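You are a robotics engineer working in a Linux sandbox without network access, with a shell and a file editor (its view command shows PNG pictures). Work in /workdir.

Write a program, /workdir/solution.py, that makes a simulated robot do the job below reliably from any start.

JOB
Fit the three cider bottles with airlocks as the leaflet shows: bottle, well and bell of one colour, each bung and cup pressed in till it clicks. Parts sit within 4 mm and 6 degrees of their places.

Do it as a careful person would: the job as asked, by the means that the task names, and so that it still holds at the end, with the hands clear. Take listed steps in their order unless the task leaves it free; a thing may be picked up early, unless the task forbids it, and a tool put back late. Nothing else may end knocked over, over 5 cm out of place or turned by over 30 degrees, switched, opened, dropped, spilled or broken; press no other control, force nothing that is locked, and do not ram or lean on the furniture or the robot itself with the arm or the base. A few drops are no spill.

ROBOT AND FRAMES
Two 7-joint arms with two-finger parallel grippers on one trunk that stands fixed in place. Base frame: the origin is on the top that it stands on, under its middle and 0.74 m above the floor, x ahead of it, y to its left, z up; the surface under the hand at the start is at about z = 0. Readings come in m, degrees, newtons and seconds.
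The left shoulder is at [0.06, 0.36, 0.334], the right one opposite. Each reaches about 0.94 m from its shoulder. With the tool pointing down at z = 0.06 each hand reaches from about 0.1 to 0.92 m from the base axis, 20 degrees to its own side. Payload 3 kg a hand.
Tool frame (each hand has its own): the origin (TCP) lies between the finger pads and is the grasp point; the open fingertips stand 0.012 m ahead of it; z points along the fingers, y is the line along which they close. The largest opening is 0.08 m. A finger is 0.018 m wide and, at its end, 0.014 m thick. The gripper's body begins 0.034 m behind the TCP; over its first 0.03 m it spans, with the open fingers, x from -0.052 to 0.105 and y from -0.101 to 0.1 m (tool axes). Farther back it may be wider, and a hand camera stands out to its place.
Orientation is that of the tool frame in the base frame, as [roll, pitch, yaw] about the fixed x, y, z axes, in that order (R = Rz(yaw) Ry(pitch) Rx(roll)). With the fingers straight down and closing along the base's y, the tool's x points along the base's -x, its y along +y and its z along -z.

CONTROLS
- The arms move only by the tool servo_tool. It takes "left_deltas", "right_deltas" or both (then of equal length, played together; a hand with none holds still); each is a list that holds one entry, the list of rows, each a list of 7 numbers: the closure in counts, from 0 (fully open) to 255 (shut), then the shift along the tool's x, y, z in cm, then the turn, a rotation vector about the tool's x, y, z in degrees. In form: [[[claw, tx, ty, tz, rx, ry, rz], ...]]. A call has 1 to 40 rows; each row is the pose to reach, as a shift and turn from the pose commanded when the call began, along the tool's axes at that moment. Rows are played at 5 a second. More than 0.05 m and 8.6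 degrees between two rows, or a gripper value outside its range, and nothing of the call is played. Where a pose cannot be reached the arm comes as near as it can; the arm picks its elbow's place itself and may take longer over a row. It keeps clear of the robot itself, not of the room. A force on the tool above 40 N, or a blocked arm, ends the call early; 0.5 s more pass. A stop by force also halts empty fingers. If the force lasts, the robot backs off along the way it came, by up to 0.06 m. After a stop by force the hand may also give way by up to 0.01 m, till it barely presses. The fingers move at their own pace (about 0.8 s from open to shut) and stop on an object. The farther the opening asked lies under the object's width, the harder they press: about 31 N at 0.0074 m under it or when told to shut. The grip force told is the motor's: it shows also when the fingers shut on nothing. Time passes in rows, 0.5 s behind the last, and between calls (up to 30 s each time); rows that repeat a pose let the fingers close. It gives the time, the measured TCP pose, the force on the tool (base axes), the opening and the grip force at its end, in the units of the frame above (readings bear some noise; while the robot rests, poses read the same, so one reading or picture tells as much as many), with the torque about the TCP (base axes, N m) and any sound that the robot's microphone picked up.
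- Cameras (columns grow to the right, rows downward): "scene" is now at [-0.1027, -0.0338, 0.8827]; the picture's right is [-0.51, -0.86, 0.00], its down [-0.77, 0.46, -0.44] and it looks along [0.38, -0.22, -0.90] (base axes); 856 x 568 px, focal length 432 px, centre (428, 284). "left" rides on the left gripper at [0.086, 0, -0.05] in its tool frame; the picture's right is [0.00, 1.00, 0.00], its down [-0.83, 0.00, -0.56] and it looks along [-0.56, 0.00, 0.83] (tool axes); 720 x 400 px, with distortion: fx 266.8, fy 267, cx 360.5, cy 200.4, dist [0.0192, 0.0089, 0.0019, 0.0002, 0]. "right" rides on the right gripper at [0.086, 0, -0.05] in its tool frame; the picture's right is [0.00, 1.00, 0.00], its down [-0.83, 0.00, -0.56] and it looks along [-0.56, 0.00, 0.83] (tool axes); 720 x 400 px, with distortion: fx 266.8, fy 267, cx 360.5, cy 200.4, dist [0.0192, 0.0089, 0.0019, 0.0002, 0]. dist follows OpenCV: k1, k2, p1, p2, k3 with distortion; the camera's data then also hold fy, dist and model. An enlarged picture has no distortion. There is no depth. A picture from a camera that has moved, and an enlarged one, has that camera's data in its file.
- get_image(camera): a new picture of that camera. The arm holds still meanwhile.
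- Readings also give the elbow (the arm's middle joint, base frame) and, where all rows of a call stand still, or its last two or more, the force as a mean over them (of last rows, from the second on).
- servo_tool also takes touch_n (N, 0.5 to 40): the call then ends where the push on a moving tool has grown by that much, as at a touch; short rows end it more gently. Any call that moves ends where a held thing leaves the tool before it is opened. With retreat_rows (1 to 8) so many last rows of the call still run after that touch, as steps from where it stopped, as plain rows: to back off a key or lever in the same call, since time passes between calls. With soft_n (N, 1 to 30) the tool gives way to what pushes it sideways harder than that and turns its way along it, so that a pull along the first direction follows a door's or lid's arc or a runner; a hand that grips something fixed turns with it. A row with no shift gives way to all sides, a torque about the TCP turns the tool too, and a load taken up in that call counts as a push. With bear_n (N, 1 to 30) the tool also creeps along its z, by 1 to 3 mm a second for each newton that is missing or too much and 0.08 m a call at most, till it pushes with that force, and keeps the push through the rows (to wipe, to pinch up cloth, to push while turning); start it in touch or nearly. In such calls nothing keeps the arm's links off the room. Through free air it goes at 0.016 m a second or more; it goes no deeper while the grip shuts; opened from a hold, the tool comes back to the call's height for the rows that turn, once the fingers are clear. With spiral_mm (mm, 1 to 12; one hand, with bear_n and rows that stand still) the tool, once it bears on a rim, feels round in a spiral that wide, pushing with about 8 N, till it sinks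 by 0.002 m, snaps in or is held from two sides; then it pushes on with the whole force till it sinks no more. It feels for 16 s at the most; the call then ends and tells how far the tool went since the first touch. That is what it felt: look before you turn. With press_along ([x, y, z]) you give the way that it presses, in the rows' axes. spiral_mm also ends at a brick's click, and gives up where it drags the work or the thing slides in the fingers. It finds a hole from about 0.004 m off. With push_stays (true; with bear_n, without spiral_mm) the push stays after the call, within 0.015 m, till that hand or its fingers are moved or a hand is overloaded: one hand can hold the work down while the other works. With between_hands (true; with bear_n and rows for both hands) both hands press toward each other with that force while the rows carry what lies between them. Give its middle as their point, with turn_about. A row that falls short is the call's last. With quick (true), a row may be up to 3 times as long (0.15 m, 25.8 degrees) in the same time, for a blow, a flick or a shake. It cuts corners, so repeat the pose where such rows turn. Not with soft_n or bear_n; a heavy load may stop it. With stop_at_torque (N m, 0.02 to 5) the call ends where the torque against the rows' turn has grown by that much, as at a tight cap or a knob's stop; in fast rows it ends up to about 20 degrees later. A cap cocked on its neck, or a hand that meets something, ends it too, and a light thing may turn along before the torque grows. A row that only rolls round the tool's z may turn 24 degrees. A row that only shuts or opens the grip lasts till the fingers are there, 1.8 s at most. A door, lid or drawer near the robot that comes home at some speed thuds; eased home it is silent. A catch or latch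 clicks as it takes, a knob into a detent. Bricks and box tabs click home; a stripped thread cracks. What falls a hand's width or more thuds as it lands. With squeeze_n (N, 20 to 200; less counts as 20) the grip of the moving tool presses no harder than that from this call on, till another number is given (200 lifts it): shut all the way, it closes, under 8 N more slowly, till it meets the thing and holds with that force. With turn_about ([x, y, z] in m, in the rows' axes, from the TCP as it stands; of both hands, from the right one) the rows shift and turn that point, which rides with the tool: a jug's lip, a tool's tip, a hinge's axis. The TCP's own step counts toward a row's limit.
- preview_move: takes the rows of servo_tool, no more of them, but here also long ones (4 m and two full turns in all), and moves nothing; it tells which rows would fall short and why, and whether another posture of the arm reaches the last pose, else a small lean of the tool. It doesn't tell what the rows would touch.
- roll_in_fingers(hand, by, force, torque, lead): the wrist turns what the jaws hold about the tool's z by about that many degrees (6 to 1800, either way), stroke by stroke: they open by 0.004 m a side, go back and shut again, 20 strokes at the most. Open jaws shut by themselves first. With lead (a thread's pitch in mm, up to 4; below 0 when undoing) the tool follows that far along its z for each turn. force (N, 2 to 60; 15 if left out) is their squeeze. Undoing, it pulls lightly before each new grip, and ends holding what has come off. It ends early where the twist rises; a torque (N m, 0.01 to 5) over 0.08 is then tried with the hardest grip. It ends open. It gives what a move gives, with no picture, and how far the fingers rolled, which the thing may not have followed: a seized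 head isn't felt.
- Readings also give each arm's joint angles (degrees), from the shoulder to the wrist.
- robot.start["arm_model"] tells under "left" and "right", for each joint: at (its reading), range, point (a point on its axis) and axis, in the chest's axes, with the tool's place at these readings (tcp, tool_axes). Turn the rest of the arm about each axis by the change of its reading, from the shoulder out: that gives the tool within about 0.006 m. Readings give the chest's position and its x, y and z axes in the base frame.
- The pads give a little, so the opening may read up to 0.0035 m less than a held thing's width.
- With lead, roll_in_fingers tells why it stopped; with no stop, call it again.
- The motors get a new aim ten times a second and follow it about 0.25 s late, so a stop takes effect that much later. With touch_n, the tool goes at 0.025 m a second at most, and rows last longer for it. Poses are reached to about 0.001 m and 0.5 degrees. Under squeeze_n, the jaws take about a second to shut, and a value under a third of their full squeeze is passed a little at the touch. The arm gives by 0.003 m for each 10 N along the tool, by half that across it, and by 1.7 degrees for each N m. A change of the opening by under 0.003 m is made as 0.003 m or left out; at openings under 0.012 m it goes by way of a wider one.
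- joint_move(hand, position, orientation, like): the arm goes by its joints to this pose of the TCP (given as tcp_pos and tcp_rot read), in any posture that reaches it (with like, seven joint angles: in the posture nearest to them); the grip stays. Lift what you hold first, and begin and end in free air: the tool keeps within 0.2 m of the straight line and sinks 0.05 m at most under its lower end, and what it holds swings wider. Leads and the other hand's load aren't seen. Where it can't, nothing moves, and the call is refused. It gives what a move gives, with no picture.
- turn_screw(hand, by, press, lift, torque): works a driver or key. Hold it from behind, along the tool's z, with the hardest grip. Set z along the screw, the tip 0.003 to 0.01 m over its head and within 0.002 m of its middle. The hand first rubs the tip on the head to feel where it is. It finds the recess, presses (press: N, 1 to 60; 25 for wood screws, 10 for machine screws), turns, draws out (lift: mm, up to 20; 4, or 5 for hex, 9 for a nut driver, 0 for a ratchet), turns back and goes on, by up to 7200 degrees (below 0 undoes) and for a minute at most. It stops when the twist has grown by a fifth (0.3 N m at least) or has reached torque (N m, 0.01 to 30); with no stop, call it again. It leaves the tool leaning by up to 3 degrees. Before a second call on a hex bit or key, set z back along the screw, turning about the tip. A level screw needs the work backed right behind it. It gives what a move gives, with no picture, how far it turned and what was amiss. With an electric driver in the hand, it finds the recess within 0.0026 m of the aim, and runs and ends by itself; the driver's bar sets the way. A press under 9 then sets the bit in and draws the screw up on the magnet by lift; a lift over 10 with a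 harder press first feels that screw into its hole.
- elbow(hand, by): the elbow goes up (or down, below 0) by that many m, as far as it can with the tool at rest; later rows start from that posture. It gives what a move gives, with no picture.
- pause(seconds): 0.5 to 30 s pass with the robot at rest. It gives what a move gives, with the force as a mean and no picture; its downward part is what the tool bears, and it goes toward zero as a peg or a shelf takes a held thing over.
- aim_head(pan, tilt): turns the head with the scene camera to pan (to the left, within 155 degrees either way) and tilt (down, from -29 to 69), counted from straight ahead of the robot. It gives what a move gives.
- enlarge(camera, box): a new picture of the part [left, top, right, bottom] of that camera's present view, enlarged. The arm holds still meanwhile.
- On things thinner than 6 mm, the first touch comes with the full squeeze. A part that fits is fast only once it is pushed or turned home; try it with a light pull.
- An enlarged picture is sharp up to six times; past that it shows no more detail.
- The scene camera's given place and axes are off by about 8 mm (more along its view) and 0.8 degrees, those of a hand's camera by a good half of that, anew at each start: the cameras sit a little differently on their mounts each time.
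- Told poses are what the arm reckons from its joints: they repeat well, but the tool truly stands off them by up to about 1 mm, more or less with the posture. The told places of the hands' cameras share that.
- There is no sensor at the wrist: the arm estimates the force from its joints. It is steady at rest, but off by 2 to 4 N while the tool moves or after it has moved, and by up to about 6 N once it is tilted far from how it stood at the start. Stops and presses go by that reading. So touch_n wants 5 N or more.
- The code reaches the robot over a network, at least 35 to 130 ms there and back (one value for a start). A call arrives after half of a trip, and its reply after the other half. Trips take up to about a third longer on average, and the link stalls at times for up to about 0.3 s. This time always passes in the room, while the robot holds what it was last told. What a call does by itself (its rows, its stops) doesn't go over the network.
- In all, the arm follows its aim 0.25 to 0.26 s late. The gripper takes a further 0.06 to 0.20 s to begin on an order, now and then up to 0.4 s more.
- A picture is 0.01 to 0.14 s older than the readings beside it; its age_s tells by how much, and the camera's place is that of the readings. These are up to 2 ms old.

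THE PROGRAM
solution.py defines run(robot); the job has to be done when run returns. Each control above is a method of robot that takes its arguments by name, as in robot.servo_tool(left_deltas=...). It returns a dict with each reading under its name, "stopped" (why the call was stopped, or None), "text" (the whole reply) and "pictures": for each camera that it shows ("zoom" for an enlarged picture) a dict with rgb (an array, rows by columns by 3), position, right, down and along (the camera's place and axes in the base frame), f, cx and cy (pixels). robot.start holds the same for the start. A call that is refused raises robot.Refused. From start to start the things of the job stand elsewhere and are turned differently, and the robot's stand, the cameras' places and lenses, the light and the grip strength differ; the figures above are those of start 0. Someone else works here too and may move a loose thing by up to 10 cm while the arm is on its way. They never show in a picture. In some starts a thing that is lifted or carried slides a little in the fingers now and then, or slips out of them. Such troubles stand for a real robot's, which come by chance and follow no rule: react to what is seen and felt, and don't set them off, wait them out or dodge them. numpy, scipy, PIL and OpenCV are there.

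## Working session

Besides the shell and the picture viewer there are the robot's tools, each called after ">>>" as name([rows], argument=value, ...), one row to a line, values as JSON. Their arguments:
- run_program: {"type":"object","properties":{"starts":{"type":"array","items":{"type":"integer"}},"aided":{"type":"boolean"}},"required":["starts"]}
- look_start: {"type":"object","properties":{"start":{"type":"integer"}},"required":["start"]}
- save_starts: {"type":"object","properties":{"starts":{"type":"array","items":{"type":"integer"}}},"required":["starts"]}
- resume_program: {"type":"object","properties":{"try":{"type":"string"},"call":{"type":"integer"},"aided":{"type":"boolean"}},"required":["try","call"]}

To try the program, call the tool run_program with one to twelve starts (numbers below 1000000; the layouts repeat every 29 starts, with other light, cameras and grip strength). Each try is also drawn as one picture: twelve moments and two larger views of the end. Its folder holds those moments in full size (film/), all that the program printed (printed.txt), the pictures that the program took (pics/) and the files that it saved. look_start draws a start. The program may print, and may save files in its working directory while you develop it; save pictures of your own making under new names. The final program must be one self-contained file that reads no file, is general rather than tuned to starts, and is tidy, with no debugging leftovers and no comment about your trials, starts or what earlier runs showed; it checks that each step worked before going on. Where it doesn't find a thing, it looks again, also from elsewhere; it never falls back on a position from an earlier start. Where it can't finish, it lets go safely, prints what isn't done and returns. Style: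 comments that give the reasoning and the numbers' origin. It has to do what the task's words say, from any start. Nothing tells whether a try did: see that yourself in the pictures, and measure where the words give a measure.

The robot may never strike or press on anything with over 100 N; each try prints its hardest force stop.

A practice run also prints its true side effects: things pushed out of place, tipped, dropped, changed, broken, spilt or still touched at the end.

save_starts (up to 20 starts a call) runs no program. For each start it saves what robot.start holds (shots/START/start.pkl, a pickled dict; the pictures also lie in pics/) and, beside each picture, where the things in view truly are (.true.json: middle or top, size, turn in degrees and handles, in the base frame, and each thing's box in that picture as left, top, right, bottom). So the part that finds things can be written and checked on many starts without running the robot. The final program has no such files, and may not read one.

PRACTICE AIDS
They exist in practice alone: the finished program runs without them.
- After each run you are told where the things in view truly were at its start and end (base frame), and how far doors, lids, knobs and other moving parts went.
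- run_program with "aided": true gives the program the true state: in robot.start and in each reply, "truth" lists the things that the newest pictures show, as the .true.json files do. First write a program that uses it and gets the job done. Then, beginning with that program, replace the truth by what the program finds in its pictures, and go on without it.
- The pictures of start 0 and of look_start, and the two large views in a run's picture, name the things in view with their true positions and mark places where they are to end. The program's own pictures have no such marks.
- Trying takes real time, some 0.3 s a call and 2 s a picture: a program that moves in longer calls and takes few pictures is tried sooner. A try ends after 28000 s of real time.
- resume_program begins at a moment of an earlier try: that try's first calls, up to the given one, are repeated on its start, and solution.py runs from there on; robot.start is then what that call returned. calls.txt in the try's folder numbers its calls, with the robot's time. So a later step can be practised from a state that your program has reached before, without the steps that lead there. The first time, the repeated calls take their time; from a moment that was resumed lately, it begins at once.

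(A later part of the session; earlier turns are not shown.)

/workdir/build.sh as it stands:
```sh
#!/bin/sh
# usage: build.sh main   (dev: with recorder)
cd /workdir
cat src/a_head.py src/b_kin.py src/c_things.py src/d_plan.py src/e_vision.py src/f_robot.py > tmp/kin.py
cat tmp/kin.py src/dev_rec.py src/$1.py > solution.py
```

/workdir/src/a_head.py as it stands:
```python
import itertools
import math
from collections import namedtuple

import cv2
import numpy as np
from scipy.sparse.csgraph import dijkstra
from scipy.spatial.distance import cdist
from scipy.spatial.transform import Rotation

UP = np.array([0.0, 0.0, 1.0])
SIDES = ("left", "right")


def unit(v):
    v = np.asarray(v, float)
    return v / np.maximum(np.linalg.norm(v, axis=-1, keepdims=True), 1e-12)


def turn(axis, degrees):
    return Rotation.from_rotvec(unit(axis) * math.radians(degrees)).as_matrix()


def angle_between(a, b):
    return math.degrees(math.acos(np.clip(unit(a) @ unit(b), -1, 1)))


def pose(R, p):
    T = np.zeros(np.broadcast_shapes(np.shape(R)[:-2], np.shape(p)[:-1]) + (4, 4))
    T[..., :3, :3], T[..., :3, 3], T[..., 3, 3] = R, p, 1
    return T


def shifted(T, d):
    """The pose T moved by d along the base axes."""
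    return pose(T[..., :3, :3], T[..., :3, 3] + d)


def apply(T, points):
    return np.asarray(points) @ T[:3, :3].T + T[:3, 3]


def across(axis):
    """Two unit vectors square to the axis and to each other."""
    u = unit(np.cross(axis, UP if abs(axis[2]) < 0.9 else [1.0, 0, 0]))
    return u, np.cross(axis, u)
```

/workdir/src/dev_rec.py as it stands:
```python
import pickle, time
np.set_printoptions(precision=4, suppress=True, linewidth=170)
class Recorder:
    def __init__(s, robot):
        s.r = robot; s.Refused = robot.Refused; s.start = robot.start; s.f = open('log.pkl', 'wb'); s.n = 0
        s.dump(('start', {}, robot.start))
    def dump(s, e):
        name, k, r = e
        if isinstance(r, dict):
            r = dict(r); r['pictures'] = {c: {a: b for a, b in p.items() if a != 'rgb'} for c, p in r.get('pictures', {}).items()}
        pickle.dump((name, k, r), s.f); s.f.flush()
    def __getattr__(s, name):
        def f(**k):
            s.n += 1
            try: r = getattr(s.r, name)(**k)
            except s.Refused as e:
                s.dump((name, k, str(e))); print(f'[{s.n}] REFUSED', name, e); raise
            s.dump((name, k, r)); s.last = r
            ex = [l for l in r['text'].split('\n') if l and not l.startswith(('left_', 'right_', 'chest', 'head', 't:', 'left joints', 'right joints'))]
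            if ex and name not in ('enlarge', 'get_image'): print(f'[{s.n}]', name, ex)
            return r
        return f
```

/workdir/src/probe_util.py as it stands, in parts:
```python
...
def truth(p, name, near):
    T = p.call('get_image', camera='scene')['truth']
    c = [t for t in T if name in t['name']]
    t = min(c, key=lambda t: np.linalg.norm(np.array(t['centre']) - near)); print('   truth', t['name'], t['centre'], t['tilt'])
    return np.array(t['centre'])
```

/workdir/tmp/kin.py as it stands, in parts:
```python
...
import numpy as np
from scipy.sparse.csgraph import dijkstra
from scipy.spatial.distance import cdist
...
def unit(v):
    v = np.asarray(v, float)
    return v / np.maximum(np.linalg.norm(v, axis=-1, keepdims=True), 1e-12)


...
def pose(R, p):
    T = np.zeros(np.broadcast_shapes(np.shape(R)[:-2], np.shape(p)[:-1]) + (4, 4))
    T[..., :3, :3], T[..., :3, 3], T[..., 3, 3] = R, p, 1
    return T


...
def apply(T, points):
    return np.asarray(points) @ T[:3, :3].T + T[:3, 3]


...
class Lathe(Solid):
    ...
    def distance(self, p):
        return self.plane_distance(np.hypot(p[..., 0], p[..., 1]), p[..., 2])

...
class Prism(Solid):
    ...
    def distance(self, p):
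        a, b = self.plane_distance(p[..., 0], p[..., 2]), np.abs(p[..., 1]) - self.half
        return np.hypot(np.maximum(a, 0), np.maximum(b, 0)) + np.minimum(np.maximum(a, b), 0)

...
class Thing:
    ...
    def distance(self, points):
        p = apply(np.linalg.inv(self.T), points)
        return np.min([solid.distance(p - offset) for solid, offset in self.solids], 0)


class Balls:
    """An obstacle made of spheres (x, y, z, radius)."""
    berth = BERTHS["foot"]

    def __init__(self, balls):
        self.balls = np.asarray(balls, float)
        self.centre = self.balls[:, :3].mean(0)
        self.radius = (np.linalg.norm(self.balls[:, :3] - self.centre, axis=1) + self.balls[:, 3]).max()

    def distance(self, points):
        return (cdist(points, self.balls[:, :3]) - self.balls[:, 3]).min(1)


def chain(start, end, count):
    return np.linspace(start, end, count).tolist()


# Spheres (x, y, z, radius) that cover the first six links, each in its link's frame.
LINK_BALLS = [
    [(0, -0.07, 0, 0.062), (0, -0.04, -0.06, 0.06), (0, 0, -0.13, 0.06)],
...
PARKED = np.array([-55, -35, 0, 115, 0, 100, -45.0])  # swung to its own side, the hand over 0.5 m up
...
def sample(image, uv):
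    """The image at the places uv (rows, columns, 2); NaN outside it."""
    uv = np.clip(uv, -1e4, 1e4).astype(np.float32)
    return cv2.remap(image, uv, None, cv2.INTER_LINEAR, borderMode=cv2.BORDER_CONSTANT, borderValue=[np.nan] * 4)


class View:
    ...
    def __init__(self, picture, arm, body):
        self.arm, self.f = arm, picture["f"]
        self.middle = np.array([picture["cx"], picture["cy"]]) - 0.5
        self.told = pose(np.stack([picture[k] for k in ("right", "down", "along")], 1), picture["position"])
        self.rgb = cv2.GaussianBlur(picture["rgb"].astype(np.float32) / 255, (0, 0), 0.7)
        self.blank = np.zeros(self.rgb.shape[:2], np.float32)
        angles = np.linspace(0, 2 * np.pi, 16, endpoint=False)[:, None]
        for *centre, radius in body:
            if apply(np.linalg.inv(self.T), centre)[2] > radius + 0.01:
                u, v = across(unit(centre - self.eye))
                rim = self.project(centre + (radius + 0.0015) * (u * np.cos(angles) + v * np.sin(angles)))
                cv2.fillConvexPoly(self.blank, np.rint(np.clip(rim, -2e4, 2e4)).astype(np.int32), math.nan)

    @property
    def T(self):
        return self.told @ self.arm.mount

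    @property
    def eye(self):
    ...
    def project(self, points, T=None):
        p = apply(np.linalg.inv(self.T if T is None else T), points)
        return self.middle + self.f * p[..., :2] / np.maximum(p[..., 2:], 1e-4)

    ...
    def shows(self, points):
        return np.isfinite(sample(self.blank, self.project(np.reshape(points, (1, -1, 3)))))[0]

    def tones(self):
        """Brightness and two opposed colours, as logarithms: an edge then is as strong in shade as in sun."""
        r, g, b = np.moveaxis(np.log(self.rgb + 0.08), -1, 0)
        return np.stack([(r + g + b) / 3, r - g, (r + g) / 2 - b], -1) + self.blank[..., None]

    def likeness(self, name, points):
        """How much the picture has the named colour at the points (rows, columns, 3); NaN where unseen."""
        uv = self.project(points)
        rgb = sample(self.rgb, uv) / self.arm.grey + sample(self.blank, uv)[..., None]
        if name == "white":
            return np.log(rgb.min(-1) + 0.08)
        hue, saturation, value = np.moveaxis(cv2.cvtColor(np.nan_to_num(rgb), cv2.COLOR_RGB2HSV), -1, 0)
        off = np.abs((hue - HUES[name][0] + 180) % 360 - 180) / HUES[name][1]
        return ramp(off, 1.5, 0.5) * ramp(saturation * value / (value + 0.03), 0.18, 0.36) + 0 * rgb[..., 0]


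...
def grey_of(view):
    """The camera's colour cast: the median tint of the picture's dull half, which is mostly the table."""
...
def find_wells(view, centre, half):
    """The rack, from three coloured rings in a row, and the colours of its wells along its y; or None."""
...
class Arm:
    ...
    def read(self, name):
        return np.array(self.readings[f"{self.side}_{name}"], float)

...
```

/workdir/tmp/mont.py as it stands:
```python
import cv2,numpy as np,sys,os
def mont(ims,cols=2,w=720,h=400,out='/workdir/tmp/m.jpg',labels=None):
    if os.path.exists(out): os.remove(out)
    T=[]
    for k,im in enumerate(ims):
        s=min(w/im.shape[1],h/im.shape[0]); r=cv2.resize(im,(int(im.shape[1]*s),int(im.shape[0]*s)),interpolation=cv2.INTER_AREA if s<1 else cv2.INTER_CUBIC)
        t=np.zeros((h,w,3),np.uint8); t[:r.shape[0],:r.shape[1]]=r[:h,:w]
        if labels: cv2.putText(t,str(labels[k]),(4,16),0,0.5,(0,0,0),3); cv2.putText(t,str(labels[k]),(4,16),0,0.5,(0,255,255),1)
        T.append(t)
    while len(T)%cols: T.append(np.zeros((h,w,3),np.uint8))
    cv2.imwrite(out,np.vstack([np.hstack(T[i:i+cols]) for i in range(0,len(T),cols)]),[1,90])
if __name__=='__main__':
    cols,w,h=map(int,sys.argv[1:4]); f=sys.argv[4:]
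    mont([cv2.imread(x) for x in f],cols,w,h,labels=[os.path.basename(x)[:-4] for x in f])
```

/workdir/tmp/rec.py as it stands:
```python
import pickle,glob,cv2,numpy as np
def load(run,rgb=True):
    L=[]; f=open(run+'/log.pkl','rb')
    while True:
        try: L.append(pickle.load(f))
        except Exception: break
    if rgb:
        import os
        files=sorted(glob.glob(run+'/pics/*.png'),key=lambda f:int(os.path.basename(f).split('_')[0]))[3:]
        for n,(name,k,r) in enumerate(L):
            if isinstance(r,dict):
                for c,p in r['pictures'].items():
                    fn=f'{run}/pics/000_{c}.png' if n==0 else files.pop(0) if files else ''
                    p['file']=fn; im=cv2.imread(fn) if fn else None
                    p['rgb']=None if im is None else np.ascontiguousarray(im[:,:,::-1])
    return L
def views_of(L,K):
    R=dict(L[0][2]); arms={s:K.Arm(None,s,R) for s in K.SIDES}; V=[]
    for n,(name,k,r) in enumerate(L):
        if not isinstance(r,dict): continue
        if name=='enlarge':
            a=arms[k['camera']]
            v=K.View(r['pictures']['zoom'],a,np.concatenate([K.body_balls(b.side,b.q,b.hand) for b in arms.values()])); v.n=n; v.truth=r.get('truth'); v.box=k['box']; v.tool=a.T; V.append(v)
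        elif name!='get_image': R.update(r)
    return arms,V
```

>>> run_program(starts=[117,120,122,124,126,128,132,139,140,142,143,144], aided=true)

```text
start 117: the program ran to its end; ended at 73 s after 72 calls; force stops 0; side effects: none; picture: runs/018_start117/film.png
truly, at the start (base frame, m): green cider bottle middle [0.253, 0.358, 0.084], turned -2.0 degrees; green airlock bell middle [0.403, -0.113, 0.028], turned 174.0 degrees; yellow cider bottle middle [0.401, 0.441, 0.084], turned -63.0 degrees; yellow airlock bell middle [0.265, -0.06, 0.044], turned 130.0 degrees; red cider bottle middle [0.138, 0.183, 0.084], turned 158.0 degrees; red airlock bell middle [0.177, -0.172, 0.028], turned 123.0 degrees; rubber bung middle [0.38, -0.429, 0.016], turned 34.0 degrees; airlock cup middle [0.407, 0.157, 0.019], turned -153.0 degrees; rubber bung middle [0.34, 0.01, 0.016], turned -51.0 degrees; airlock cup middle [0.145, -0.087, 0.019], turned 111.0 degrees; rubber bung middle [0.174, -0.336, 0.016], turned -19.0 degrees; airlock cup middle [0.163, -0.267, 0.019], turned -106.0 degrees; leaflet middle [0.602, 0.102, 0.133], turned -101.0 degrees
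truly, at the end (base frame, m): green cider bottle middle [0.253, 0.358, 0.084], turned -2.0 degrees; green airlock bell middle [0.403, -0.113, 0.028], turned 174.0 degrees; yellow cider bottle middle [0.401, 0.441, 0.084], turned -63.0 degrees; yellow airlock bell middle [0.265, -0.06, 0.044], turned 130.0 degrees; red cider bottle middle [0.138, 0.183, 0.084], turned 158.0 degrees; red airlock bell middle [0.177, -0.172, 0.028], turned 123.0 degrees; rubber bung middle [0.38, -0.429, 0.016], turned 34.0 degrees; airlock cup middle [0.407, 0.157, 0.019], turned -153.0 degrees; rubber bung middle [0.34, 0.01, 0.016], turned -51.0 degrees; airlock cup middle [0.145, -0.087, 0.019], turned 111.0 degrees; rubber bung middle [0.174, -0.336, 0.016], turned -19.0 degrees; airlock cup middle [0.163, -0.267, 0.019], turned -106.0 degrees
[0.266  0.0473 0.021 ] ('red', 'yellow', 'green')

start 120: the program ran to its end; ended at 71 s after 69 calls; force stops 0; side effects: none; picture: runs/018_start120/film.png
truly, at the start (base frame, m): green cider bottle middle [0.033, 0.182, 0.084], turned -14.0 degrees; green airlock bell middle [0.414, -0.24, 0.028], turned 0.0 degrees; yellow cider bottle middle [0.414, 0.043, 0.084], turned -113.0 degrees; yellow airlock bell middle [0.433, -0.084, 0.028], turned 21.0 degrees; red cider bottle middle [0.445, 0.209, 0.084], turned -63.0 degrees; red airlock bell middle [0.37, -0.571, 0.028], turned 36.0 degrees; rubber bung middle [0.348, -0.135, 0.013], turned -34.0 degrees; airlock cup middle [0.5, -0.55, 0.019], turned -158.0 degrees; rubber bung middle [0.221, -0.34, 0.027], turned -77.0 degrees; airlock cup middle [0.179, -0.249, 0.019], turned -119.0 degrees; rubber bung middle [0.195, -0.338, 0.014], turned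 148.0 degrees; airlock cup middle [0.297, -0.298, 0.019], turned -94.0 degrees; leaflet middle [0.608, -0.071, 0.133], turned -83.0 degrees; airlock board middle [0.344, -0.441, 0.016], turned -92.0 degrees
truly, at the end (base frame, m): green cider bottle middle [0.033, 0.182, 0.084], turned -14.0 degrees; green airlock bell middle [0.414, -0.24, 0.028], turned 0.0 degrees; yellow cider bottle middle [0.414, 0.043, 0.084], turned -113.0 degrees; yellow airlock bell middle [0.433, -0.084, 0.028], turned 21.0 degrees; red cider bottle middle [0.445, 0.209, 0.084], turned -63.0 degrees; red airlock bell middle [0.37, -0.571, 0.028], turned 36.0 degrees; rubber bung middle [0.348, -0.135, 0.013], turned -34.0 degrees; airlock cup middle [0.5, -0.55, 0.019], turned -158.0 degrees; rubber bung middle [0.221, -0.34, 0.027], turned -77.0 degrees; airlock cup middle [0.179, -0.249, 0.019], turned -119.0 degrees; rubber bung middle [0.195, -0.338, 0.014], turned 148.0 degrees; airlock cup middle [0.297, -0.298, 0.019], turned -94.0 degrees
[ 0.274 -0.102  0.021] ('red', 'yellow', 'green')

start 122: the program ran to its end; ended at 68 s after 68 calls; force stops 0; side effects: none; picture: runs/018_start122/film.png
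truly, at the start (base frame, m): green cider bottle middle [0.085, 0.219, 0.084], turned -19.0 degrees; green airlock bell middle [0.166, -0.273, 0.028], turned 54.0 degrees; yellow cider bottle middle [0.331, 0.243, 0.084], turned -55.0 degrees; yellow airlock bell middle [0.384, -0.547, 0.043], turned 173.0 degrees; red cider bottle middle [0.137, -0.049, 0.084], turned 164.0 degrees; rubber bung middle [0.224, -0.099, 0.032], turned 58.0 degrees; airlock cup middle [0.272, -0.425, 0.034], turned 143.0 degrees; rubber bung middle [0.449, -0.507, 0.031], turned -169.0 degrees; airlock cup middle [0.36, -0.631, 0.019], turned 10.0 degrees; rubber bung middle [0.42, -0.603, 0.016], turned -85.0 degrees; airlock cup middle [0.443, -0.216, 0.019], turned -156.0 degrees; leaflet middle [0.583, -0.098, 0.133], turned -91.0 degrees; airlock board middle [0.333, -0.453, 0.016], turned -85.0 degrees
truly, at the end (base frame, m): green cider bottle middle [0.085, 0.219, 0.084], turned -19.0 degrees; green airlock bell middle [0.166, -0.273, 0.028], turned 54.0 degrees; yellow cider bottle middle [0.331, 0.243, 0.084], turned -55.0 degrees; yellow airlock bell middle [0.384, -0.547, 0.043], turned 173.0 degrees; red cider bottle middle [0.137, -0.049, 0.084], turned 164.0 degrees; rubber bung middle [0.224, -0.099, 0.032], turned 58.0 degrees; airlock cup middle [0.272, -0.425, 0.034], turned 143.0 degrees; rubber bung middle [0.449, -0.507, 0.031], turned -169.0 degrees; airlock cup middle [0.36, -0.631, 0.019], turned 10.0 degrees; rubber bung middle [0.42, -0.603, 0.016], turned -85.0 degrees; airlock cup middle [0.443, -0.216, 0.019], turned -156.0 degrees
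[ 0.272 -0.15   0.021] ('red', 'yellow', 'green')

start 124: the program ran to its end; ended at 68 s after 68 calls; force stops 0; side effects: none; picture: runs/018_start124/film.png
truly, at the start (base frame, m): green cider bottle middle [0.222, 0.256, 0.084], turned 172.0 degrees; green airlock bell middle [0.382, -0.469, 0.043], turned 37.0 degrees; yellow cider bottle middle [0.13, 0.055, 0.084], turned 98.0 degrees; yellow airlock bell middle [0.254, -0.283, 0.028], turned 117.0 degrees; red cider bottle middle [0.121, -0.115, 0.084], turned -108.0 degrees; rubber bung middle [0.414, -0.107, 0.016], turned -54.0 degrees; airlock cup middle [0.178, -0.27, 0.019], turned -110.0 degrees; rubber bung middle [0.331, -0.569, 0.016], turned -85.0 degrees; rubber bung middle [0.377, -0.255, 0.016], turned 170.0 degrees; airlock cup middle [0.382, -0.174, 0.019], turned 22.0 degrees; leaflet middle [0.571, -0.063, 0.133], turned -87.0 degrees; airlock board middle [0.32, -0.415, 0.016], turned -90.0 degrees
truly, at the end (base frame, m): green cider bottle middle [0.222, 0.256, 0.084], turned 172.0 degrees; green airlock bell middle [0.382, -0.469, 0.043], turned 37.0 degrees; yellow cider bottle middle [0.13, 0.055, 0.084], turned 98.0 degrees; yellow airlock bell middle [0.254, -0.283, 0.028], turned 117.0 degrees; red cider bottle middle [0.121, -0.115, 0.084], turned -108.0 degrees; red airlock bell middle [0.178, -0.474, 0.028], turned -4.0 degrees; rubber bung middle [0.414, -0.107, 0.016], turned -54.0 degrees; airlock cup middle [0.178, -0.27, 0.019], turned -110.0 degrees; rubber bung middle [0.331, -0.569, 0.016], turned -85.0 degrees; airlock cup middle [0.258, -0.462, 0.034], turned -116.0 degrees; rubber bung middle [0.377, -0.255, 0.016], turned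 170.0 degrees; airlock cup middle [0.382, -0.174, 0.019], turned 22.0 degrees
[ 0.2727 -0.102   0.021 ] ('red', 'yellow', 'green')

start 126: the program ran to its end; ended at 68 s after 71 calls; force stops 0; side effects: none; picture: runs/018_start126/film.png
truly, at the start (base frame, m): green cider bottle middle [0.381, 0.341, 0.084], turned -40.0 degrees; green airlock bell middle [0.363, -0.371, 0.043], turned -173.0 degrees; yellow cider bottle middle [0.418, 0.235, 0.084], turned 94.0 degrees; yellow airlock bell middle [0.25, -0.149, 0.044], turned 79.0 degrees; red cider bottle middle [0.146, 0.201, 0.084], turned 95.0 degrees; red airlock bell middle [0.46, -0.156, 0.018], turned 79.0 degrees; rubber bung middle [0.141, -0.263, 0.016], turned 158.0 degrees; airlock cup middle [0.46, -0.413, 0.019], turned -90.0 degrees; rubber bung middle [0.363, -0.085, 0.016], turned -46.0 degrees; airlock cup middle [0.466, -0.341, 0.019], turned -156.0 degrees; rubber bung middle [0.169, -0.055, 0.016], turned -116.0 degrees; leaflet middle [0.616, 0.068, 0.133], turned -94.0 degrees; airlock board middle [0.307, -0.326, 0.016], turned -89.0 degrees
truly, at the end (base frame, m): green cider bottle middle [0.381, 0.341, 0.084], turned -40.0 degrees; green airlock bell middle [0.363, -0.371, 0.043], turned -173.0 degrees; yellow cider bottle middle [0.418, 0.235, 0.084], turned 94.0 degrees; yellow airlock bell middle [0.25, -0.149, 0.044], turned 79.0 degrees; red cider bottle middle [0.146, 0.201, 0.084], turned 95.0 degrees; red airlock bell middle [0.46, -0.156, 0.018], turned 79.0 degrees; rubber bung middle [0.141, -0.263, 0.016], turned 158.0 degrees; airlock cup middle [0.46, -0.413, 0.019], turned -90.0 degrees; rubber bung middle [0.363, -0.085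, 0.016], turned -46.0 degrees; airlock cup middle [0.466, -0.341, 0.019], turned -156.0 degrees; rubber bung middle [0.169, -0.055, 0.016], turned -116.0 degrees; airlock cup middle [0.193, -0.468, 0.019], turned 159.0 degrees
[0.2627 0.0027 0.021 ] ('red', 'yellow', 'green')

start 128: the program ran to its end; ended at 65 s after 68 calls; force stops 0; side effects: none; picture: runs/018_start128/film.png
truly, at the start (base frame, m): green cider bottle middle [0.231, 0.275, 0.084], turned 119.0 degrees; green airlock bell middle [0.437, -0.173, 0.028], turned 165.0 degrees; yellow cider bottle middle [0.17, 0.131, 0.084], turned -94.0 degrees; yellow airlock bell middle [0.412, -0.479, 0.028], turned -34.0 degrees; red cider bottle middle [0.387, 0.122, 0.084], turned 61.0 degrees; red airlock bell middle [0.36, -0.204, 0.028], turned 130.0 degrees; rubber bung middle [0.314, -0.442, 0.031], turned -118.0 degrees; airlock cup middle [0.301, -0.303, 0.034], turned -145.0 degrees; airlock cup middle [0.364, -0.064, 0.02], turned 29.0 degrees; rubber bung middle [0.205, -0.273, 0.016], turned 40.0 degrees; airlock cup middle [0.369, -0.6, 0.019], turned 20.0 degrees; leaflet middle [0.61, -0.128, 0.133], turned -99.0 degrees; airlock board middle [0.296, -0.416, 0.016], turned -109.0 degrees
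truly, at the end (base frame, m): green cider bottle middle [0.231, 0.275, 0.084], turned 119.0 degrees; green airlock bell middle [0.437, -0.173, 0.028], turned 165.0 degrees; yellow cider bottle middle [0.17, 0.131, 0.084], turned -94.0 degrees; yellow airlock bell middle [0.412, -0.479, 0.028], turned -34.0 degrees; red cider bottle middle [0.387, 0.122, 0.084], turned 61.0 degrees; red airlock bell middle [0.36, -0.204, 0.028], turned 130.0 degrees; rubber bung middle [0.314, -0.442, 0.031], turned -118.0 degrees; airlock cup middle [0.301, -0.303, 0.034], turned -145.0 degrees; airlock cup middle [0.364, -0.064, 0.02], turned 29.0 degrees; rubber bung middle [0.205, -0.273, 0.016], turned 40.0 degrees; airlock cup middle [0.369, -0.6, 0.019], turned 20.0 degrees
[ 0.2667 -0.0453  0.021 ] ('red', 'yellow', 'green')

start 132: the program ran to its end; ended at 72 s after 71 calls; force stops 0; side effects: none; picture: runs/018_start132/film.png
truly, at the start (base frame, m): green cider bottle middle [0.402, 0.16, 0.084], turned 17.0 degrees; green airlock bell middle [0.343, -0.348, 0.043], turned 101.0 degrees; yellow cider bottle middle [0.371, 0.26, 0.084], turned -37.0 degrees; yellow airlock bell middle [0.134, -0.089, 0.028], turned -147.0 degrees; red cider bottle middle [0.091, 0.153, 0.084], turned -168.0 degrees; red airlock bell middle [0.3, -0.193, 0.018], turned -4.0 degrees; rubber bung middle [0.376, 0.033, 0.016], turned 157.0 degrees; airlock cup middle [0.226, -0.368, 0.034], turned -111.0 degrees; rubber bung middle [0.151, 0.011, 0.016], turned -7.0 degrees; rubber bung middle [0.336, -0.493, 0.016], turned 64.0 degrees; airlock cup middle [0.489, -0.134, 0.019], turned -10.0 degrees; leaflet middle [0.604, -0.023, 0.133], turned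 -80.0 degrees; airlock board middle [0.304, -0.341, 0.016], turned -102.0 degrees
truly, at the end (base frame, m): green cider bottle middle [0.402, 0.16, 0.084], turned 17.0 degrees; green airlock bell middle [0.343, -0.348, 0.043], turned 101.0 degrees; yellow cider bottle middle [0.371, 0.26, 0.084], turned -37.0 degrees; yellow airlock bell middle [0.134, -0.089, 0.028], turned -147.0 degrees; red cider bottle middle [0.091, 0.153, 0.084], turned -168.0 degrees; red airlock bell middle [0.3, -0.193, 0.018], turned -4.0 degrees; rubber bung middle [0.376, 0.033, 0.016], turned 157.0 degrees; airlock cup middle [0.226, -0.368, 0.034], turned -111.0 degrees; rubber bung middle [0.151, 0.011, 0.016], turned -7.0 degrees; airlock cup middle [0.252, -0.585, 0.019], turned 86.0 degrees; rubber bung middle [0.336, -0.493, 0.016], turned 64.0 degrees; airlock cup middle [0.489, -0.134, 0.019], turned -10.0 degrees
[ 0.2707 -0.0033  0.021 ] ('red', 'yellow', 'green')

start 139: the program ran to its end; ended at 81 s after 75 calls; force stops 0; side effects: none; picture: runs/018_start139/film.png
truly, at the start (base frame, m): green cider bottle middle [0.408, 0.25, 0.084], turned -18.0 degrees; green airlock bell middle [0.264, -0.121, 0.043], turned -150.0 degrees; yellow cider bottle middle [0.265, 0.403, 0.084], turned -28.0 degrees; yellow airlock bell middle [0.467, -0.213, 0.028], turned 90.0 degrees; red airlock bell middle [0.165, 0.041, 0.028], turned 128.0 degrees; rubber bung middle [0.384, 0.08, 0.016], turned -174.0 degrees; airlock cup middle [0.348, -0.337, 0.019], turned 137.0 degrees; rubber bung middle [0.156, -0.091, 0.016], turned -118.0 degrees; airlock cup middle [0.413, -0.004, 0.019], turned -41.0 degrees; rubber bung middle [0.375, -0.154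, 0.031], turned -170.0 degrees; airlock cup middle [0.21, -0.322, 0.019], turned -134.0 degrees; leaflet middle [0.616, 0.167, 0.133], turned -99.0 degrees; airlock board middle [0.317, -0.179, 0.016], turned -89.0 degrees
truly, at the end (base frame, m): green cider bottle middle [0.408, 0.25, 0.084], turned -18.0 degrees; green airlock bell middle [0.264, -0.121, 0.043], turned -150.0 degrees; yellow cider bottle middle [0.265, 0.403, 0.084], turned -28.0 degrees; yellow airlock bell middle [0.467, -0.213, 0.028], turned 90.0 degrees; red airlock bell middle [0.165, 0.041, 0.028], turned 128.0 degrees; rubber bung middle [0.384, 0.08, 0.016], turned -174.0 degrees; airlock cup middle [0.348, -0.337, 0.019], turned 137.0 degrees; rubber bung middle [0.156, -0.091, 0.016], turned -118.0 degrees; airlock cup middle [0.413, -0.004, 0.019], turned -41.0 degrees; rubber bung middle [0.375, -0.154, 0.031], turned -170.0 degrees; airlock cup middle [0.21, -0.322, 0.019], turned -134.0 degrees
[0.28   0.1413 0.021 ] ('red', 'yellow', 'green')

start 140: the program ran to its end; ended at 66 s after 67 calls; force stops 0; side effects: none; picture: runs/018_start140/film.png
truly, at the start (base frame, m): green cider bottle middle [0.291, 0.192, 0.084], turned 98.0 degrees; green airlock bell middle [0.248, -0.599, 0.028], turned -121.0 degrees; yellow cider bottle middle [0.379, 0.092, 0.084], turned 65.0 degrees; yellow airlock bell middle [0.408, -0.266, 0.028], turned -105.0 degrees; red cider bottle middle [0.184, 0.053, 0.084], turned 130.0 degrees; red airlock bell middle [0.415, -0.616, 0.028], turned -129.0 degrees; rubber bung middle [0.382, -0.288, 0.016], turned -108.0 degrees; airlock cup middle [0.243, -0.351, 0.034], turned -123.0 degrees; rubber bung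 middle [0.146, -0.209, 0.016], turned -54.0 degrees; airlock cup middle [0.415, -0.692, 0.019], turned -35.0 degrees; rubber bung middle [0.433, -0.55, 0.031], turned 5.0 degrees; leaflet middle [0.604, -0.166, 0.133], turned -106.0 degrees; airlock board middle [0.32, -0.465, 0.016], turned -90.0 degrees
truly, at the end (base frame, m): green cider bottle middle [0.291, 0.192, 0.084], turned 98.0 degrees; green airlock bell middle [0.248, -0.599, 0.028], turned -121.0 degrees; yellow cider bottle middle [0.379, 0.092, 0.084], turned 65.0 degrees; yellow airlock bell middle [0.408, -0.266, 0.028], turned -105.0 degrees; red cider bottle middle [0.184, 0.053, 0.084], turned 130.0 degrees; red airlock bell middle [0.415, -0.616, 0.028], turned -129.0 degrees; rubber bung middle [0.382, -0.288, 0.016], turned -108.0 degrees; airlock cup middle [0.243, -0.351, 0.034], turned -123.0 degrees; rubber bung middle [0.146, -0.209, 0.016], turned -54.0 degrees; airlock cup middle [0.415, -0.692, 0.019], turned -35.0 degrees; rubber bung middle [0.433, -0.55, 0.031], turned 5.0 degrees; airlock cup middle [0.142, -0.533, 0.019], turned -89.0 degrees
[ 0.274  -0.1533  0.021 ] ('red', 'yellow', 'green')

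start 142: the program ran to its end; ended at 74 s after 73 calls; force stops 0; side effects: none; picture: runs/018_start142/film.png
truly, at the start (base frame, m): green cider bottle middle [0.241, 0.419, 0.084], turned 8.0 degrees; green airlock bell middle [0.452, -0.179, 0.028], turned 57.0 degrees; yellow cider bottle middle [0.33, 0.372, 0.084], turned 160.0 degrees; yellow airlock bell middle [0.396, 0.096, 0.023], turned -18.0 degrees; red cider bottle middle [0.406, 0.242, 0.084], turned -157.0 degrees; red airlock bell middle [0.433, -0.329, 0.028], turned 53.0 degrees; rubber bung middle [0.203, -0.307, 0.016], turned -14.0 degrees; airlock cup middle [0.183, -0.013, 0.019], turned -137.0 degrees; rubber bung middle [0.184, 0.096, 0.014], turned -93.0 degrees; airlock cup middle [0.391, -0.346, 0.019], turned 141.0 degrees; rubber bung middle [0.368, 0.013, 0.016], turned -89.0 degrees; airlock cup middle [0.338, -0.24, 0.034], turned -170.0 degrees; leaflet middle [0.611, 0.083, 0.133], turned -88.0 degrees; airlock board middle [0.305, -0.17, 0.016], turned -89.0 degrees
truly, at the end (base frame, m): green cider bottle middle [0.241, 0.419, 0.084], turned 8.0 degrees; green airlock bell middle [0.452, -0.179, 0.028], turned 57.0 degrees; yellow cider bottle middle [0.33, 0.372, 0.084], turned 160.0 degrees; yellow airlock bell middle [0.396, 0.096, 0.023], turned -18.0 degrees; red cider bottle middle [0.406, 0.242, 0.084], turned -157.0 degrees; red airlock bell middle [0.433, -0.329, 0.028], turned 53.0 degrees; rubber bung middle [0.203, -0.307, 0.016], turned -14.0 degrees; airlock cup middle [0.183, -0.013, 0.019], turned -137.0 degrees; rubber bung middle [0.184, 0.096, 0.014], turned -93.0 degrees; airlock cup middle [0.391, -0.346, 0.019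], turned 141.0 degrees; rubber bung middle [0.368, 0.013, 0.016], turned -89.0 degrees; airlock cup middle [0.338, -0.24, 0.034], turned -170.0 degrees
[0.272  0.1493 0.021 ] ('red', 'yellow', 'green')

start 143: the program ran to its end; ended at 63 s after 66 calls; force stops 0; side effects: none; picture: runs/018_start143/film.png
truly, at the start (base frame, m): green cider bottle middle [0.4, 0.08, 0.084], turned -47.0 degrees; green airlock bell middle [0.302, -0.447, 0.043], turned -88.0 degrees; yellow cider bottle middle [0.425, 0.238, 0.084], turned -168.0 degrees; yellow airlock bell middle [0.142, -0.095, 0.028], turned -142.0 degrees; red cider bottle middle [0.206, 0.218, 0.084], turned 64.0 degrees; red airlock bell middle [0.295, -0.223, 0.028], turned -173.0 degrees; rubber bung middle [0.445, -0.54, 0.016], turned -45.0 degrees; rubber bung middle [0.406, -0.094, 0.016], turned -121.0 degrees; airlock cup middle [0.387, -0.168, 0.019], turned 140.0 degrees; rubber bung middle [0.327, -0.534, 0.016], turned -18.0 degrees; airlock cup middle [0.406, -0.219, 0.019], turned 111.0 degrees; leaflet middle [0.602, 0.057, 0.133], turned -96.0 degrees; airlock board middle [0.336, -0.376, 0.016], turned -88.0 degrees
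truly, at the end (base frame, m): green cider bottle middle [0.4, 0.08, 0.084], turned -47.0 degrees; green airlock bell middle [0.302, -0.447, 0.043], turned -88.0 degrees; yellow cider bottle middle [0.425, 0.238, 0.084], turned -168.0 degrees; yellow airlock bell middle [0.142, -0.095, 0.028], turned -142.0 degrees; red cider bottle middle [0.206, 0.218, 0.084], turned 64.0 degrees; red airlock bell middle [0.295, -0.223, 0.028], turned -173.0 degrees; rubber bung middle [0.445, -0.54, 0.016], turned -45.0 degrees; airlock cup middle [0.185, -0.468, 0.019], turned 36.0 degrees; rubber bung middle [0.406, -0.094, 0.016], turned -121.0 degrees; airlock cup middle [0.387, -0.168, 0.019], turned 140.0 degrees; rubber bung middle [0.327, -0.534, 0.016], turned -18.0 degrees; airlock cup middle [0.406, -0.219, 0.019], turned 111.0 degrees
[ 0.2627 -0.0547  0.021 ] ('red', 'yellow', 'green')

start 144: the program ran to its end; ended at 79 s after 77 calls; force stops 0; side effects: none; picture: runs/018_start144/film.png
truly, at the start (base frame, m): green cider bottle middle [0.245, 0.643, 0.084], turned -138.0 degrees; green airlock bell middle [0.141, -0.084, 0.028], turned -100.0 degrees; yellow cider bottle middle [0.341, 0.613, 0.084], turned 33.0 degrees; yellow airlock bell middle [0.361, 0.024, 0.043], turned -113.0 degrees; red cider bottle middle [0.412, 0.464, 0.084], turned 130.0 degrees; red airlock bell middle [0.453, -0.152, 0.028], turned 33.0 degrees; rubber bung middle [0.173, -0.167, 0.016], turned 59.0 degrees; airlock cup middle [0.164, 0.128, 0.019], turned 178.0 degrees; rubber bung middle [0.37, -0.205, 0.016], turned 22.0 degrees; airlock cup middle [0.278, 0.002, 0.034], turned -18.0 degrees; rubber bung middle [0.24, -0.22, 0.016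], turned 52.0 degrees; airlock cup middle [0.469, -0.084, 0.019], turned -79.0 degrees; leaflet middle [0.607, 0.199, 0.133], turned -86.0 degrees; airlock board middle [0.325, -0.051, 0.016], turned -89.0 degrees
truly, at the end (base frame, m): green airlock bell middle [0.141, -0.084, 0.028], turned -100.0 degrees; yellow cider bottle middle [0.341, 0.613, 0.084], turned 33.0 degrees; yellow airlock bell middle [0.361, 0.024, 0.043], turned -113.0 degrees; red cider bottle middle [0.412, 0.464, 0.084], turned 130.0 degrees; red airlock bell middle [0.453, -0.152, 0.028], turned 33.0 degrees; rubber bung middle [0.173, -0.167, 0.016], turned 59.0 degrees; airlock cup middle [0.164, 0.128, 0.019], turned 178.0 degrees; rubber bung middle [0.37, -0.205, 0.016], turned 22.0 degrees; airlock cup middle [0.278, 0.002, 0.034], turned -18.0 degrees; rubber bung middle [0.24, -0.22, 0.016], turned 52.0 degrees; airlock cup middle [0.469, -0.084, 0.019], turned -79.0 degrees
[0.2713 0.246  0.021 ] ('red', 'yellow', 'green')
NO VIEW right [0.2869 0.304  0.361 ] -75
```

```bash
cd /workdir
ls runs/018_start120/pics | head -50; python tmp/mont.py 3 660 367 $(ls runs/018_start120/pics/*zoom*.png | sed -n '1,15p')
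```

```text
000_left.json
000_left.png
000_right.json
000_right.png
000_scene.json
000_scene.png
011_zoom.json
011_zoom.png
014_zoom.json
014_zoom.png
015_zoom.json
015_zoom.png
016_zoom.json
016_zoom.png
022_zoom.json
022_zoom.png
023_zoom.json
023_zoom.png
024_zoom.json
024_zoom.png
030_zoom.json
030_zoom.png
038_zoom.json
038_zoom.png
055_zoom.json
055_zoom.png
056_zoom.json
056_zoom.png
057_zoom.json
057_zoom.png
062_zoom.json
062_zoom.png
063_zoom.json
063_zoom.png
064_zoom.json
064_zoom.png
068_zoom.json
068_zoom.png
074_zoom.json
074_zoom.png
081_scene.json
081_scene.png
```

View /workdir/tmp/m.jpg

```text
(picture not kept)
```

```bash
cd /workdir; python - <<'E'
s=open('src/c_things.py').read()
s=s.replace('''        return np.min([solid.distance(p - offset) for solid, offset in self.solids], 0)

''','''        return np.min([solid.distance(p - offset) for solid, offset in self.solids], 0)

    def edges(self, eye, spacing):
        """Points and tangents, in the thing's own axes, on its lines as seen from the eye."""
        eye = apply(np.linalg.inv(self.T), eye)
        lines = [(solid.edges(eye - offset, spacing), offset) for solid, offset in self.solids]
        return np.concatenate([p + offset for (p, _), offset in lines]), np.concatenate([t for (_, t), _ in lines])

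    def hides(self, points, eye):
        """Which of the points it hides from the eye, found by marching along the lines of sight."""
        hidden, rays = np.zeros(len(points), bool), unit(eye - points)
        nearest = ((self.centre - points) * rays).sum(1)
        aside = np.linalg.norm(points + rays * nearest[:, None] - self.centre, axis=1)
        close = np.flatnonzero((aside < self.radius) & (nearest > -self.radius))
        way = np.maximum(nearest[close] - self.radius, 0.0015)
        for step in range(12 if len(close) else 0):
            d = self.distance(points[close] + rays[close] * way[:, None])
            hidden[close] |= d < -0.0005
            way += np.maximum(d, 0.001 + step * self.radius / 120)
        return hidden

''',1)
open('src/c_things.py','w').write(s)
s=open('src/e_vision.py').read()
s=s.replace('''math.nan)

    @property
    def T(self):''','''math.nan)
        # Brightness and two opposed colours, as logarithms: an edge then is as strong in shade as in sun.
        r, g, b = np.moveaxis(np.log(self.rgb + 0.08), -1, 0)
        self.tones = np.stack([(r + g + b) / 3, r - g, (r + g) / 2 - b], -1) + self.blank[..., None]

    @property
    def T(self):''')
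a=s.index("    def tones(self):"); b=s.index("    def likeness")
s=s[:a]+s[b:]
s+='''
# ---------------------------------------------------------------- fitting shapes to pictures
class Contour:
    """The lines of a thing that one view can show, as points and tangents in the thing's axes."""

    def __init__(self, thing, view, others=()):
        self.view = view
        points, tangents = thing.edges(view.eye, max(4 * view.pixel(thing.centre), thing.radius / 14))
        seen = view.shows(apply(thing.T, points))
        for hider in (thing, *others):
            seen[seen] = ~hider.hides(apply(thing.T, points[seen]), view.eye)
        self.points, self.tangents = points[seen], tangents[seen]

    def match(self, T, sigma):
        """Looks for edges square to each line with the thing at T, within about sigma (m). Returns the points,
        the directions in which moving them closes the gap, the gaps (m) and how sure each is (0 to 1)."""
        view, camera = self.view, self.view.T
        points = apply(T, self.points)
        uv = view.project(points)
        along = unit(view.project(apply(T, self.points + 0.0005 * self.tangents)) - uv)
        normal = along @ [[0, 1], [-1, 0]]
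        depth = (points - camera[:3, 3]) @ camera[:3, 2]
        pixel = depth[:, None] / view.f
        step = np.maximum(pixel, sigma / 3)
        places = uv[:, None] + (np.arange(-10, 11) * step / pixel)[..., None] * normal[:, None]
        profile = sum(sample(view.tones, places + k * along[:, None]) for k in (-1.5, 0, 1.5)) / 3
        strength = np.linalg.norm(np.nan_to_num(profile[:, 2:] - profile[:, :-2]), axis=-1)
        before, here, after = strength[:, :-2], strength[:, 1:-1], strength[:, 2:]
        peak = (here > before) & (here >= after) & (before > 0) & (after > 0)
        gaps = (np.arange(-8, 9) + 0.5 * (after - before) / np.maximum(2 * here - before - after, 1e-6)) * step
        # The picture's grain makes steps of about 0.03, the outline of a cup on the table about 0.2.
        belief = peak * here ** 2 / (here ** 2 + 0.12 ** 2) * np.exp(-0.5 * (gaps / np.maximum(sigma, pixel)) ** 2)
        total = belief.sum(1)
        gap = (belief * np.where(peak, gaps, 0)).sum(1) / (total + 1e-9)
        direction = np.c_[normal, -(normal * (uv - view.middle)).sum(1) / view.f] @ camera[:3, :3].T
        return points, direction, gap, total / (total + 0.2)


def nudged(T, change, about):
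    """The pose T shifted by change[:3] and turned by the rotation vector change[3:] about a point."""
    R = Rotation.from_rotvec(change[3:]).as_matrix()
    return pose(R, about + change[:3] - R @ about) @ T


def fit(thing, views, sigmas, leeway, others=()):
    """Draws the thing's lines onto the edges in the views, narrowing the search through the sigmas. The
    leeway is how far it may well be off, along and about the base axes (m, degrees).
    Returns the thing and the share of its lines that the pictures bear out."""
    stiffness = 1 / np.r_[leeway[:3], np.radians(leeway[3:])] ** 2
    moved, support = np.zeros(6), 0.0
    for sigma in sigmas:
        contours = [Contour(thing, view, others) for view in views]
        contours = [c for c in contours if len(c.points) > 8]
        for _ in range(3 if contours else 0):
            H, pull, sure = np.diag(stiffness), -stiffness * moved, []
            for contour in contours:
                points, direction, gap, weight = contour.match(thing.T, sigma)
                J = np.c_[direction, np.cross(points - thing.centre, direction)]
                # Neighbouring points err alike, so a whole contour counts as some twenty readings.
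                worth = weight * min(1.0, 20 / len(gap)) / (contour.view.pixel(thing.centre) ** 2 + sigma ** 2 / 4)
                H, pull = H + J.T * worth @ J, pull + J.T * worth @ gap
                sure.append(weight)
            change = np.linalg.solve(H, pull)
            thing, moved = thing.moved(nudged(thing.T, change, thing.centre)), moved + change
            support = np.concatenate(sure).mean()
    return thing, support


STANDING = (0.02, 0.02, 0.0005, 0.1, 0.1, 10)  # the leeway of a thing that stands flat on the table


def calibrate(rack, views):
    """Sets the mounts of the cameras so that all views agree on one rack, and returns that rack."""
    sightings = []
    for view in views:
        found = find_wells(view, rack.centre, (0.09, 0.2))
        if found:
            seen, support = fit(found[0], [view], (0.003, 0.0015, 0.0007), (0.01, 0.01, 0.01, 1, 1, 3))
            contour = Contour(seen, view)
            points, direction, gap, weight = contour.match(seen.T, 0.0007)
            # Each edge found is a plane through the eye, which stays put in the camera's own axes.
            scale = np.sqrt(weight * 40 / len(gap)) / view.pixel(seen.centre)
            if support > 0.35:
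                sightings.append((view, contour.points, direction @ view.T[:3, :3], gap, scale))
    arms = list(dict.fromkeys(view.arm for view, *_ in sightings))
    # The task's figures: a mount is off by about 5 mm and half a degree, a told pose by up to 1 mm.
    mount_spread, pose_spread = np.repeat([0.003, 0.006], 3), np.repeat([0.0004, 0.001], 3)

    def unpack(x):
        x = x.reshape(-1, 6)
        mounts = {arm: nudged(np.eye(4), row * mount_spread, np.zeros(3)) for arm, row in zip(arms, x[1:])}
        return nudged(rack.T, x[0] * [0.03, 0.03, 0.0003, 0.0005, 0.0005, 0.1], rack.centre), mounts, x[1 + len(arms):]

    def errors(x):
        T, mounts, slips = unpack(x)
        out = [x]
        for (view, points, direction, gap, scale), slip in zip(sightings, slips):
            camera = view.told @ mounts[view.arm] @ nudged(np.eye(4), slip * pose_spread, np.zeros(3))
            out.append(((apply(np.linalg.inv(camera) @ T, points) * direction).sum(1) - gap) * scale)
        return np.concatenate(out)

    T, mounts, _ = unpack(least_squares(errors, np.zeros(6 * (1 + len(arms) + len(sightings)))).x)
    for arm, mount in mounts.items():
        arm.mount = mount
    return rack.moved(T), [view for view, *_ in sightings]
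'''
open('src/e_vision.py','w').write(s)
s=open('src/a_head.py').read()
s=s.replace("from scipy.sparse","from scipy.optimize import least_squares\nfrom scipy.sparse")
open('src/a_head.py','w').write(s)
E
./build.sh p9
cat >> tmp/rec.py <<'E'

def draw(K,view,things,scale=1.0,crop=None,col=(0,255,255),hide=True):
    im=np.ascontiguousarray((np.clip(view.rgb,0,1)*255).astype(np.uint8)[:,:,::-1]); o=np.zeros(2)
    if crop is not None:
        c,r=crop; uv=view.project(np.array([c]))[0]; h=r/view.pixel(c); o=uv-h; scale=scale/(2*h)
        im=cv2.warpAffine(im,np.array([[scale,0,-o[0]*scale],[0,scale,-o[1]*scale]]),(int(2*h*scale+.5),)*2,flags=cv2.INTER_CUBIC)
    elif scale!=1: im=cv2.resize(im,None,fx=scale,fy=scale,interpolation=cv2.INTER_CUBIC); o=-np.ones(2)*(scale-1)/2/scale
    for t in things:
        c=K.Contour(t,view)
        if not len(c.points): continue
        for p in (view.project(K.apply(t.T,c.points))-o)*scale:
            cv2.circle(im,(int(p[0]*8),int(p[1]*8)),8,col,-1,cv2.LINE_AA,3)
    return im
RUNS=['016_start116','018_start117','017_start118','017_start119','018_start120','016_start121','018_start122','018_start124','018_start126','018_start128','018_start132','018_start139','018_start140','018_start142','018_start143','018_start144']
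def truths(L):
    T={}
    for n,k,r in L:
        if isinstance(r,dict):
            for t in r.get('truth') or []:
                T[(t['name'],tuple(np.round(t.get('middle',t.get('centre',[0])),2)))]=t
    return list(T.values())
E
cat > tmp/t11.py <<'E'
import sys,time; sys.path.insert(0,'/workdir/tmp')
import kin as K, numpy as np, rec
np.set_printoptions(precision=2,suppress=True,linewidth=170)
for run in rec.RUNS[:8]:
    L=rec.load('/workdir/runs/'+run); arms,V=rec.views_of(L,K)
    if run==rec.RUNS[0]: print(V[0].truth[0], [t['name'] for t in rec.truths(L)])
    for a in arms.values(): a.grey=K.grey_of([v for v in V if v.arm is a][0])
    t=time.time(); rack,cols=K.find_wells(V[0],[0.3,0],(0.25,0.6)); rack,used=K.calibrate(rack,V)
    print(run,len(V),len(used),'%.1fs'%(time.time()-t),rack.centre*1000,[np.r_[a.mount[:3,3]*1000,K.Rotation.from_matrix(a.mount[:3,:3]).as_rotvec(degrees=True)] for a in arms.values()])
    print('   ',[np.round((K.fit(rack,[v],(0.001,0.0007),(0.01,0.01,0.0001,.01,.01,3))[0].centre-rack.centre)[:2]*1000,1).tolist() for v in used])
E
python tmp/t11.py
```

```text
{'name': 'green cider bottle', 'centre': [0.29, -0.042, 0.084], 'size': [0.058, 0.058, 0.168], 'yaw': -158.0, 'tilt': 0, 'foot_top_z': [0.0, 0.168]} ['green cider bottle', 'green airlock bell', 'yellow cider bottle', 'red cider bottle', 'red airlock bell', 'airlock cup', 'rubber bung', 'airlock cup', 'rubber bung', 'airlock cup', 'airlock board', 'leaflet', 'yellow airlock bell', 'rubber bung']
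016_start116 16 12 1.1s [ 270.75 -250.85   20.92] [array([-2.1 ,  0.03, -3.14, -0.18,  0.73,  0.07]), array([ 3.78, -2.5 , -4.22,  0.5 ,  0.03,  0.03])]
    [[-0.9, 0.4], [0.8, -1.3], [0.1, -0.9], [-0.0, -0.2], [-0.3, -0.4], [-0.9, 0.7], [-0.5, -0.2], [0.3, 1.3], [0.2, 0.1], [0.1, 0.1], [0.9, -0.4], [0.2, 0.1]]
018_start117 17 13 1.0s [270.64  50.67  20.89] [array([-1.65,  2.89, -7.83, -0.23,  0.44,  0.09]), array([ 0.61,  3.55, -2.58,  0.29, -0.16,  0.17])]
    [[-0.4, 0.3], [0.7, -1.2], [-0.0, -0.5], [-0.1, -0.2], [-0.3, -0.1], [-1.0, -0.2], [0.4, -0.9], [-0.1, 1.0], [0.4, 0.2], [0.3, -0.1], [0.2, -0.1], [0.8, 0.4], [-0.0, 1.1]]
017_start118 16 12 0.9s [270.23 249.67  21.05] [array([ 1.77,  2.07, -0.2 ,  0.27,  0.6 ,  0.2 ]), array([ 2.94,  0.2 ,  5.69,  0.43, -0.04,  0.11])]
    [[0.5, 1.0], [0.3, -0.6], [0.5, -1.2], [-0.1, -0.0], [-0.4, -0.4], [-0.2, -0.3], [0.5, 0.2], [-1.1, 1.9], [1.2, 0.6], [0.6, -0.2], [-0.3, -0.5], [-0.7, 0.2]]
017_start119 17 13 1.3s [270.58 150.26  21.05] [array([-0.34,  0.21,  3.89, -0.1 , -0.17,  0.14]), array([-0.84, -1.07,  3.14,  0.57, -0.09, -0.14])]
    [[-0.8, 1.4], [-0.0, 0.2], [0.2, -1.2], [0.1, -0.4], [0.1, -0.5], [-0.9, 0.9], [-0.9, -0.2], [-0.4, 1.1], [0.4, 0.2], [0.4, -0.2], [0.5, 0.1], [0.8, -1.2], [0.7, 0.3]]
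018_start120 17 13 1.0s [270.65 -99.92  21.13] [array([-2.01, -2.39,  7.39,  0.15,  0.23,  0.27]), array([ 0.34,  0.5 ,  4.97,  0.17,  0.26, -0.16])]
    [[0.4, -0.7], [0.2, -1.2], [-0.2, -0.4], [0.0, 0.1], [-0.3, -0.0], [-0.6, -0.2], [0.4, -0.3], [-0.1, 0.8], [0.2, 0.7], [0.3, -0.2], [0.1, -0.2], [0.4, 0.2], [-0.3, 0.6]]
016_start121 16 12 1.0s [ 269.89 -249.46   21.06] [array([-2.5 ,  3.53,  3.84,  0.47,  0.03,  0.13]), array([ 2.88,  3.44, -0.17, -0.1 ,  0.08,  0.05])]
    [[-0.2, -0.6], [0.3, -0.8], [0.1, -0.5], [0.5, -0.2], [0.3, -0.2], [-1.1, -0.5], [0.4, 0.7], [-0.0, 0.6], [0.1, 0.1], [-0.1, 0.0], [0.8, -0.1], [-0.3, 0.4]]
018_start122 17 13 1.2s [ 270.65 -149.54   21.07] [array([-0.24, -0.69,  8.58,  0.28, -0.07, -0.17]), array([ 1.42, -0.34, -1.26,  0.23,  0.08,  0.46])]
    [[-0.4, -0.8], [0.2, -0.4], [0.1, -0.4], [0.8, -0.6], [-0.4, 0.1], [-0.6, -0.2], [0.3, 0.0], [-0.1, 1.0], [0.3, 0.7], [0.2, -0.2], [-0.2, -0.3], [0.5, 0.3], [-0.3, 0.4]]
018_start124 17 13 1.1s [ 270.12 -100.     21.07] [array([ 3.01,  0.31, -0.41,  0.17,  0.02,  0.36]), array([ 5.48,  2.5 ,  7.78, -0.16, -0.61, -0.11])]
    [[0.2, -0.2], [-0.2, -0.8], [0.3, -0.1], [0.3, 0.3], [0.1, 0.3], [0.5, 0.1], [0.3, 0.7], [0.6, 1.8], [-0.4, 0.2], [-0.5, -0.4], [-0.6, -0.1], [-0.2, -1.0], [-0.4, -0.0]]
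```

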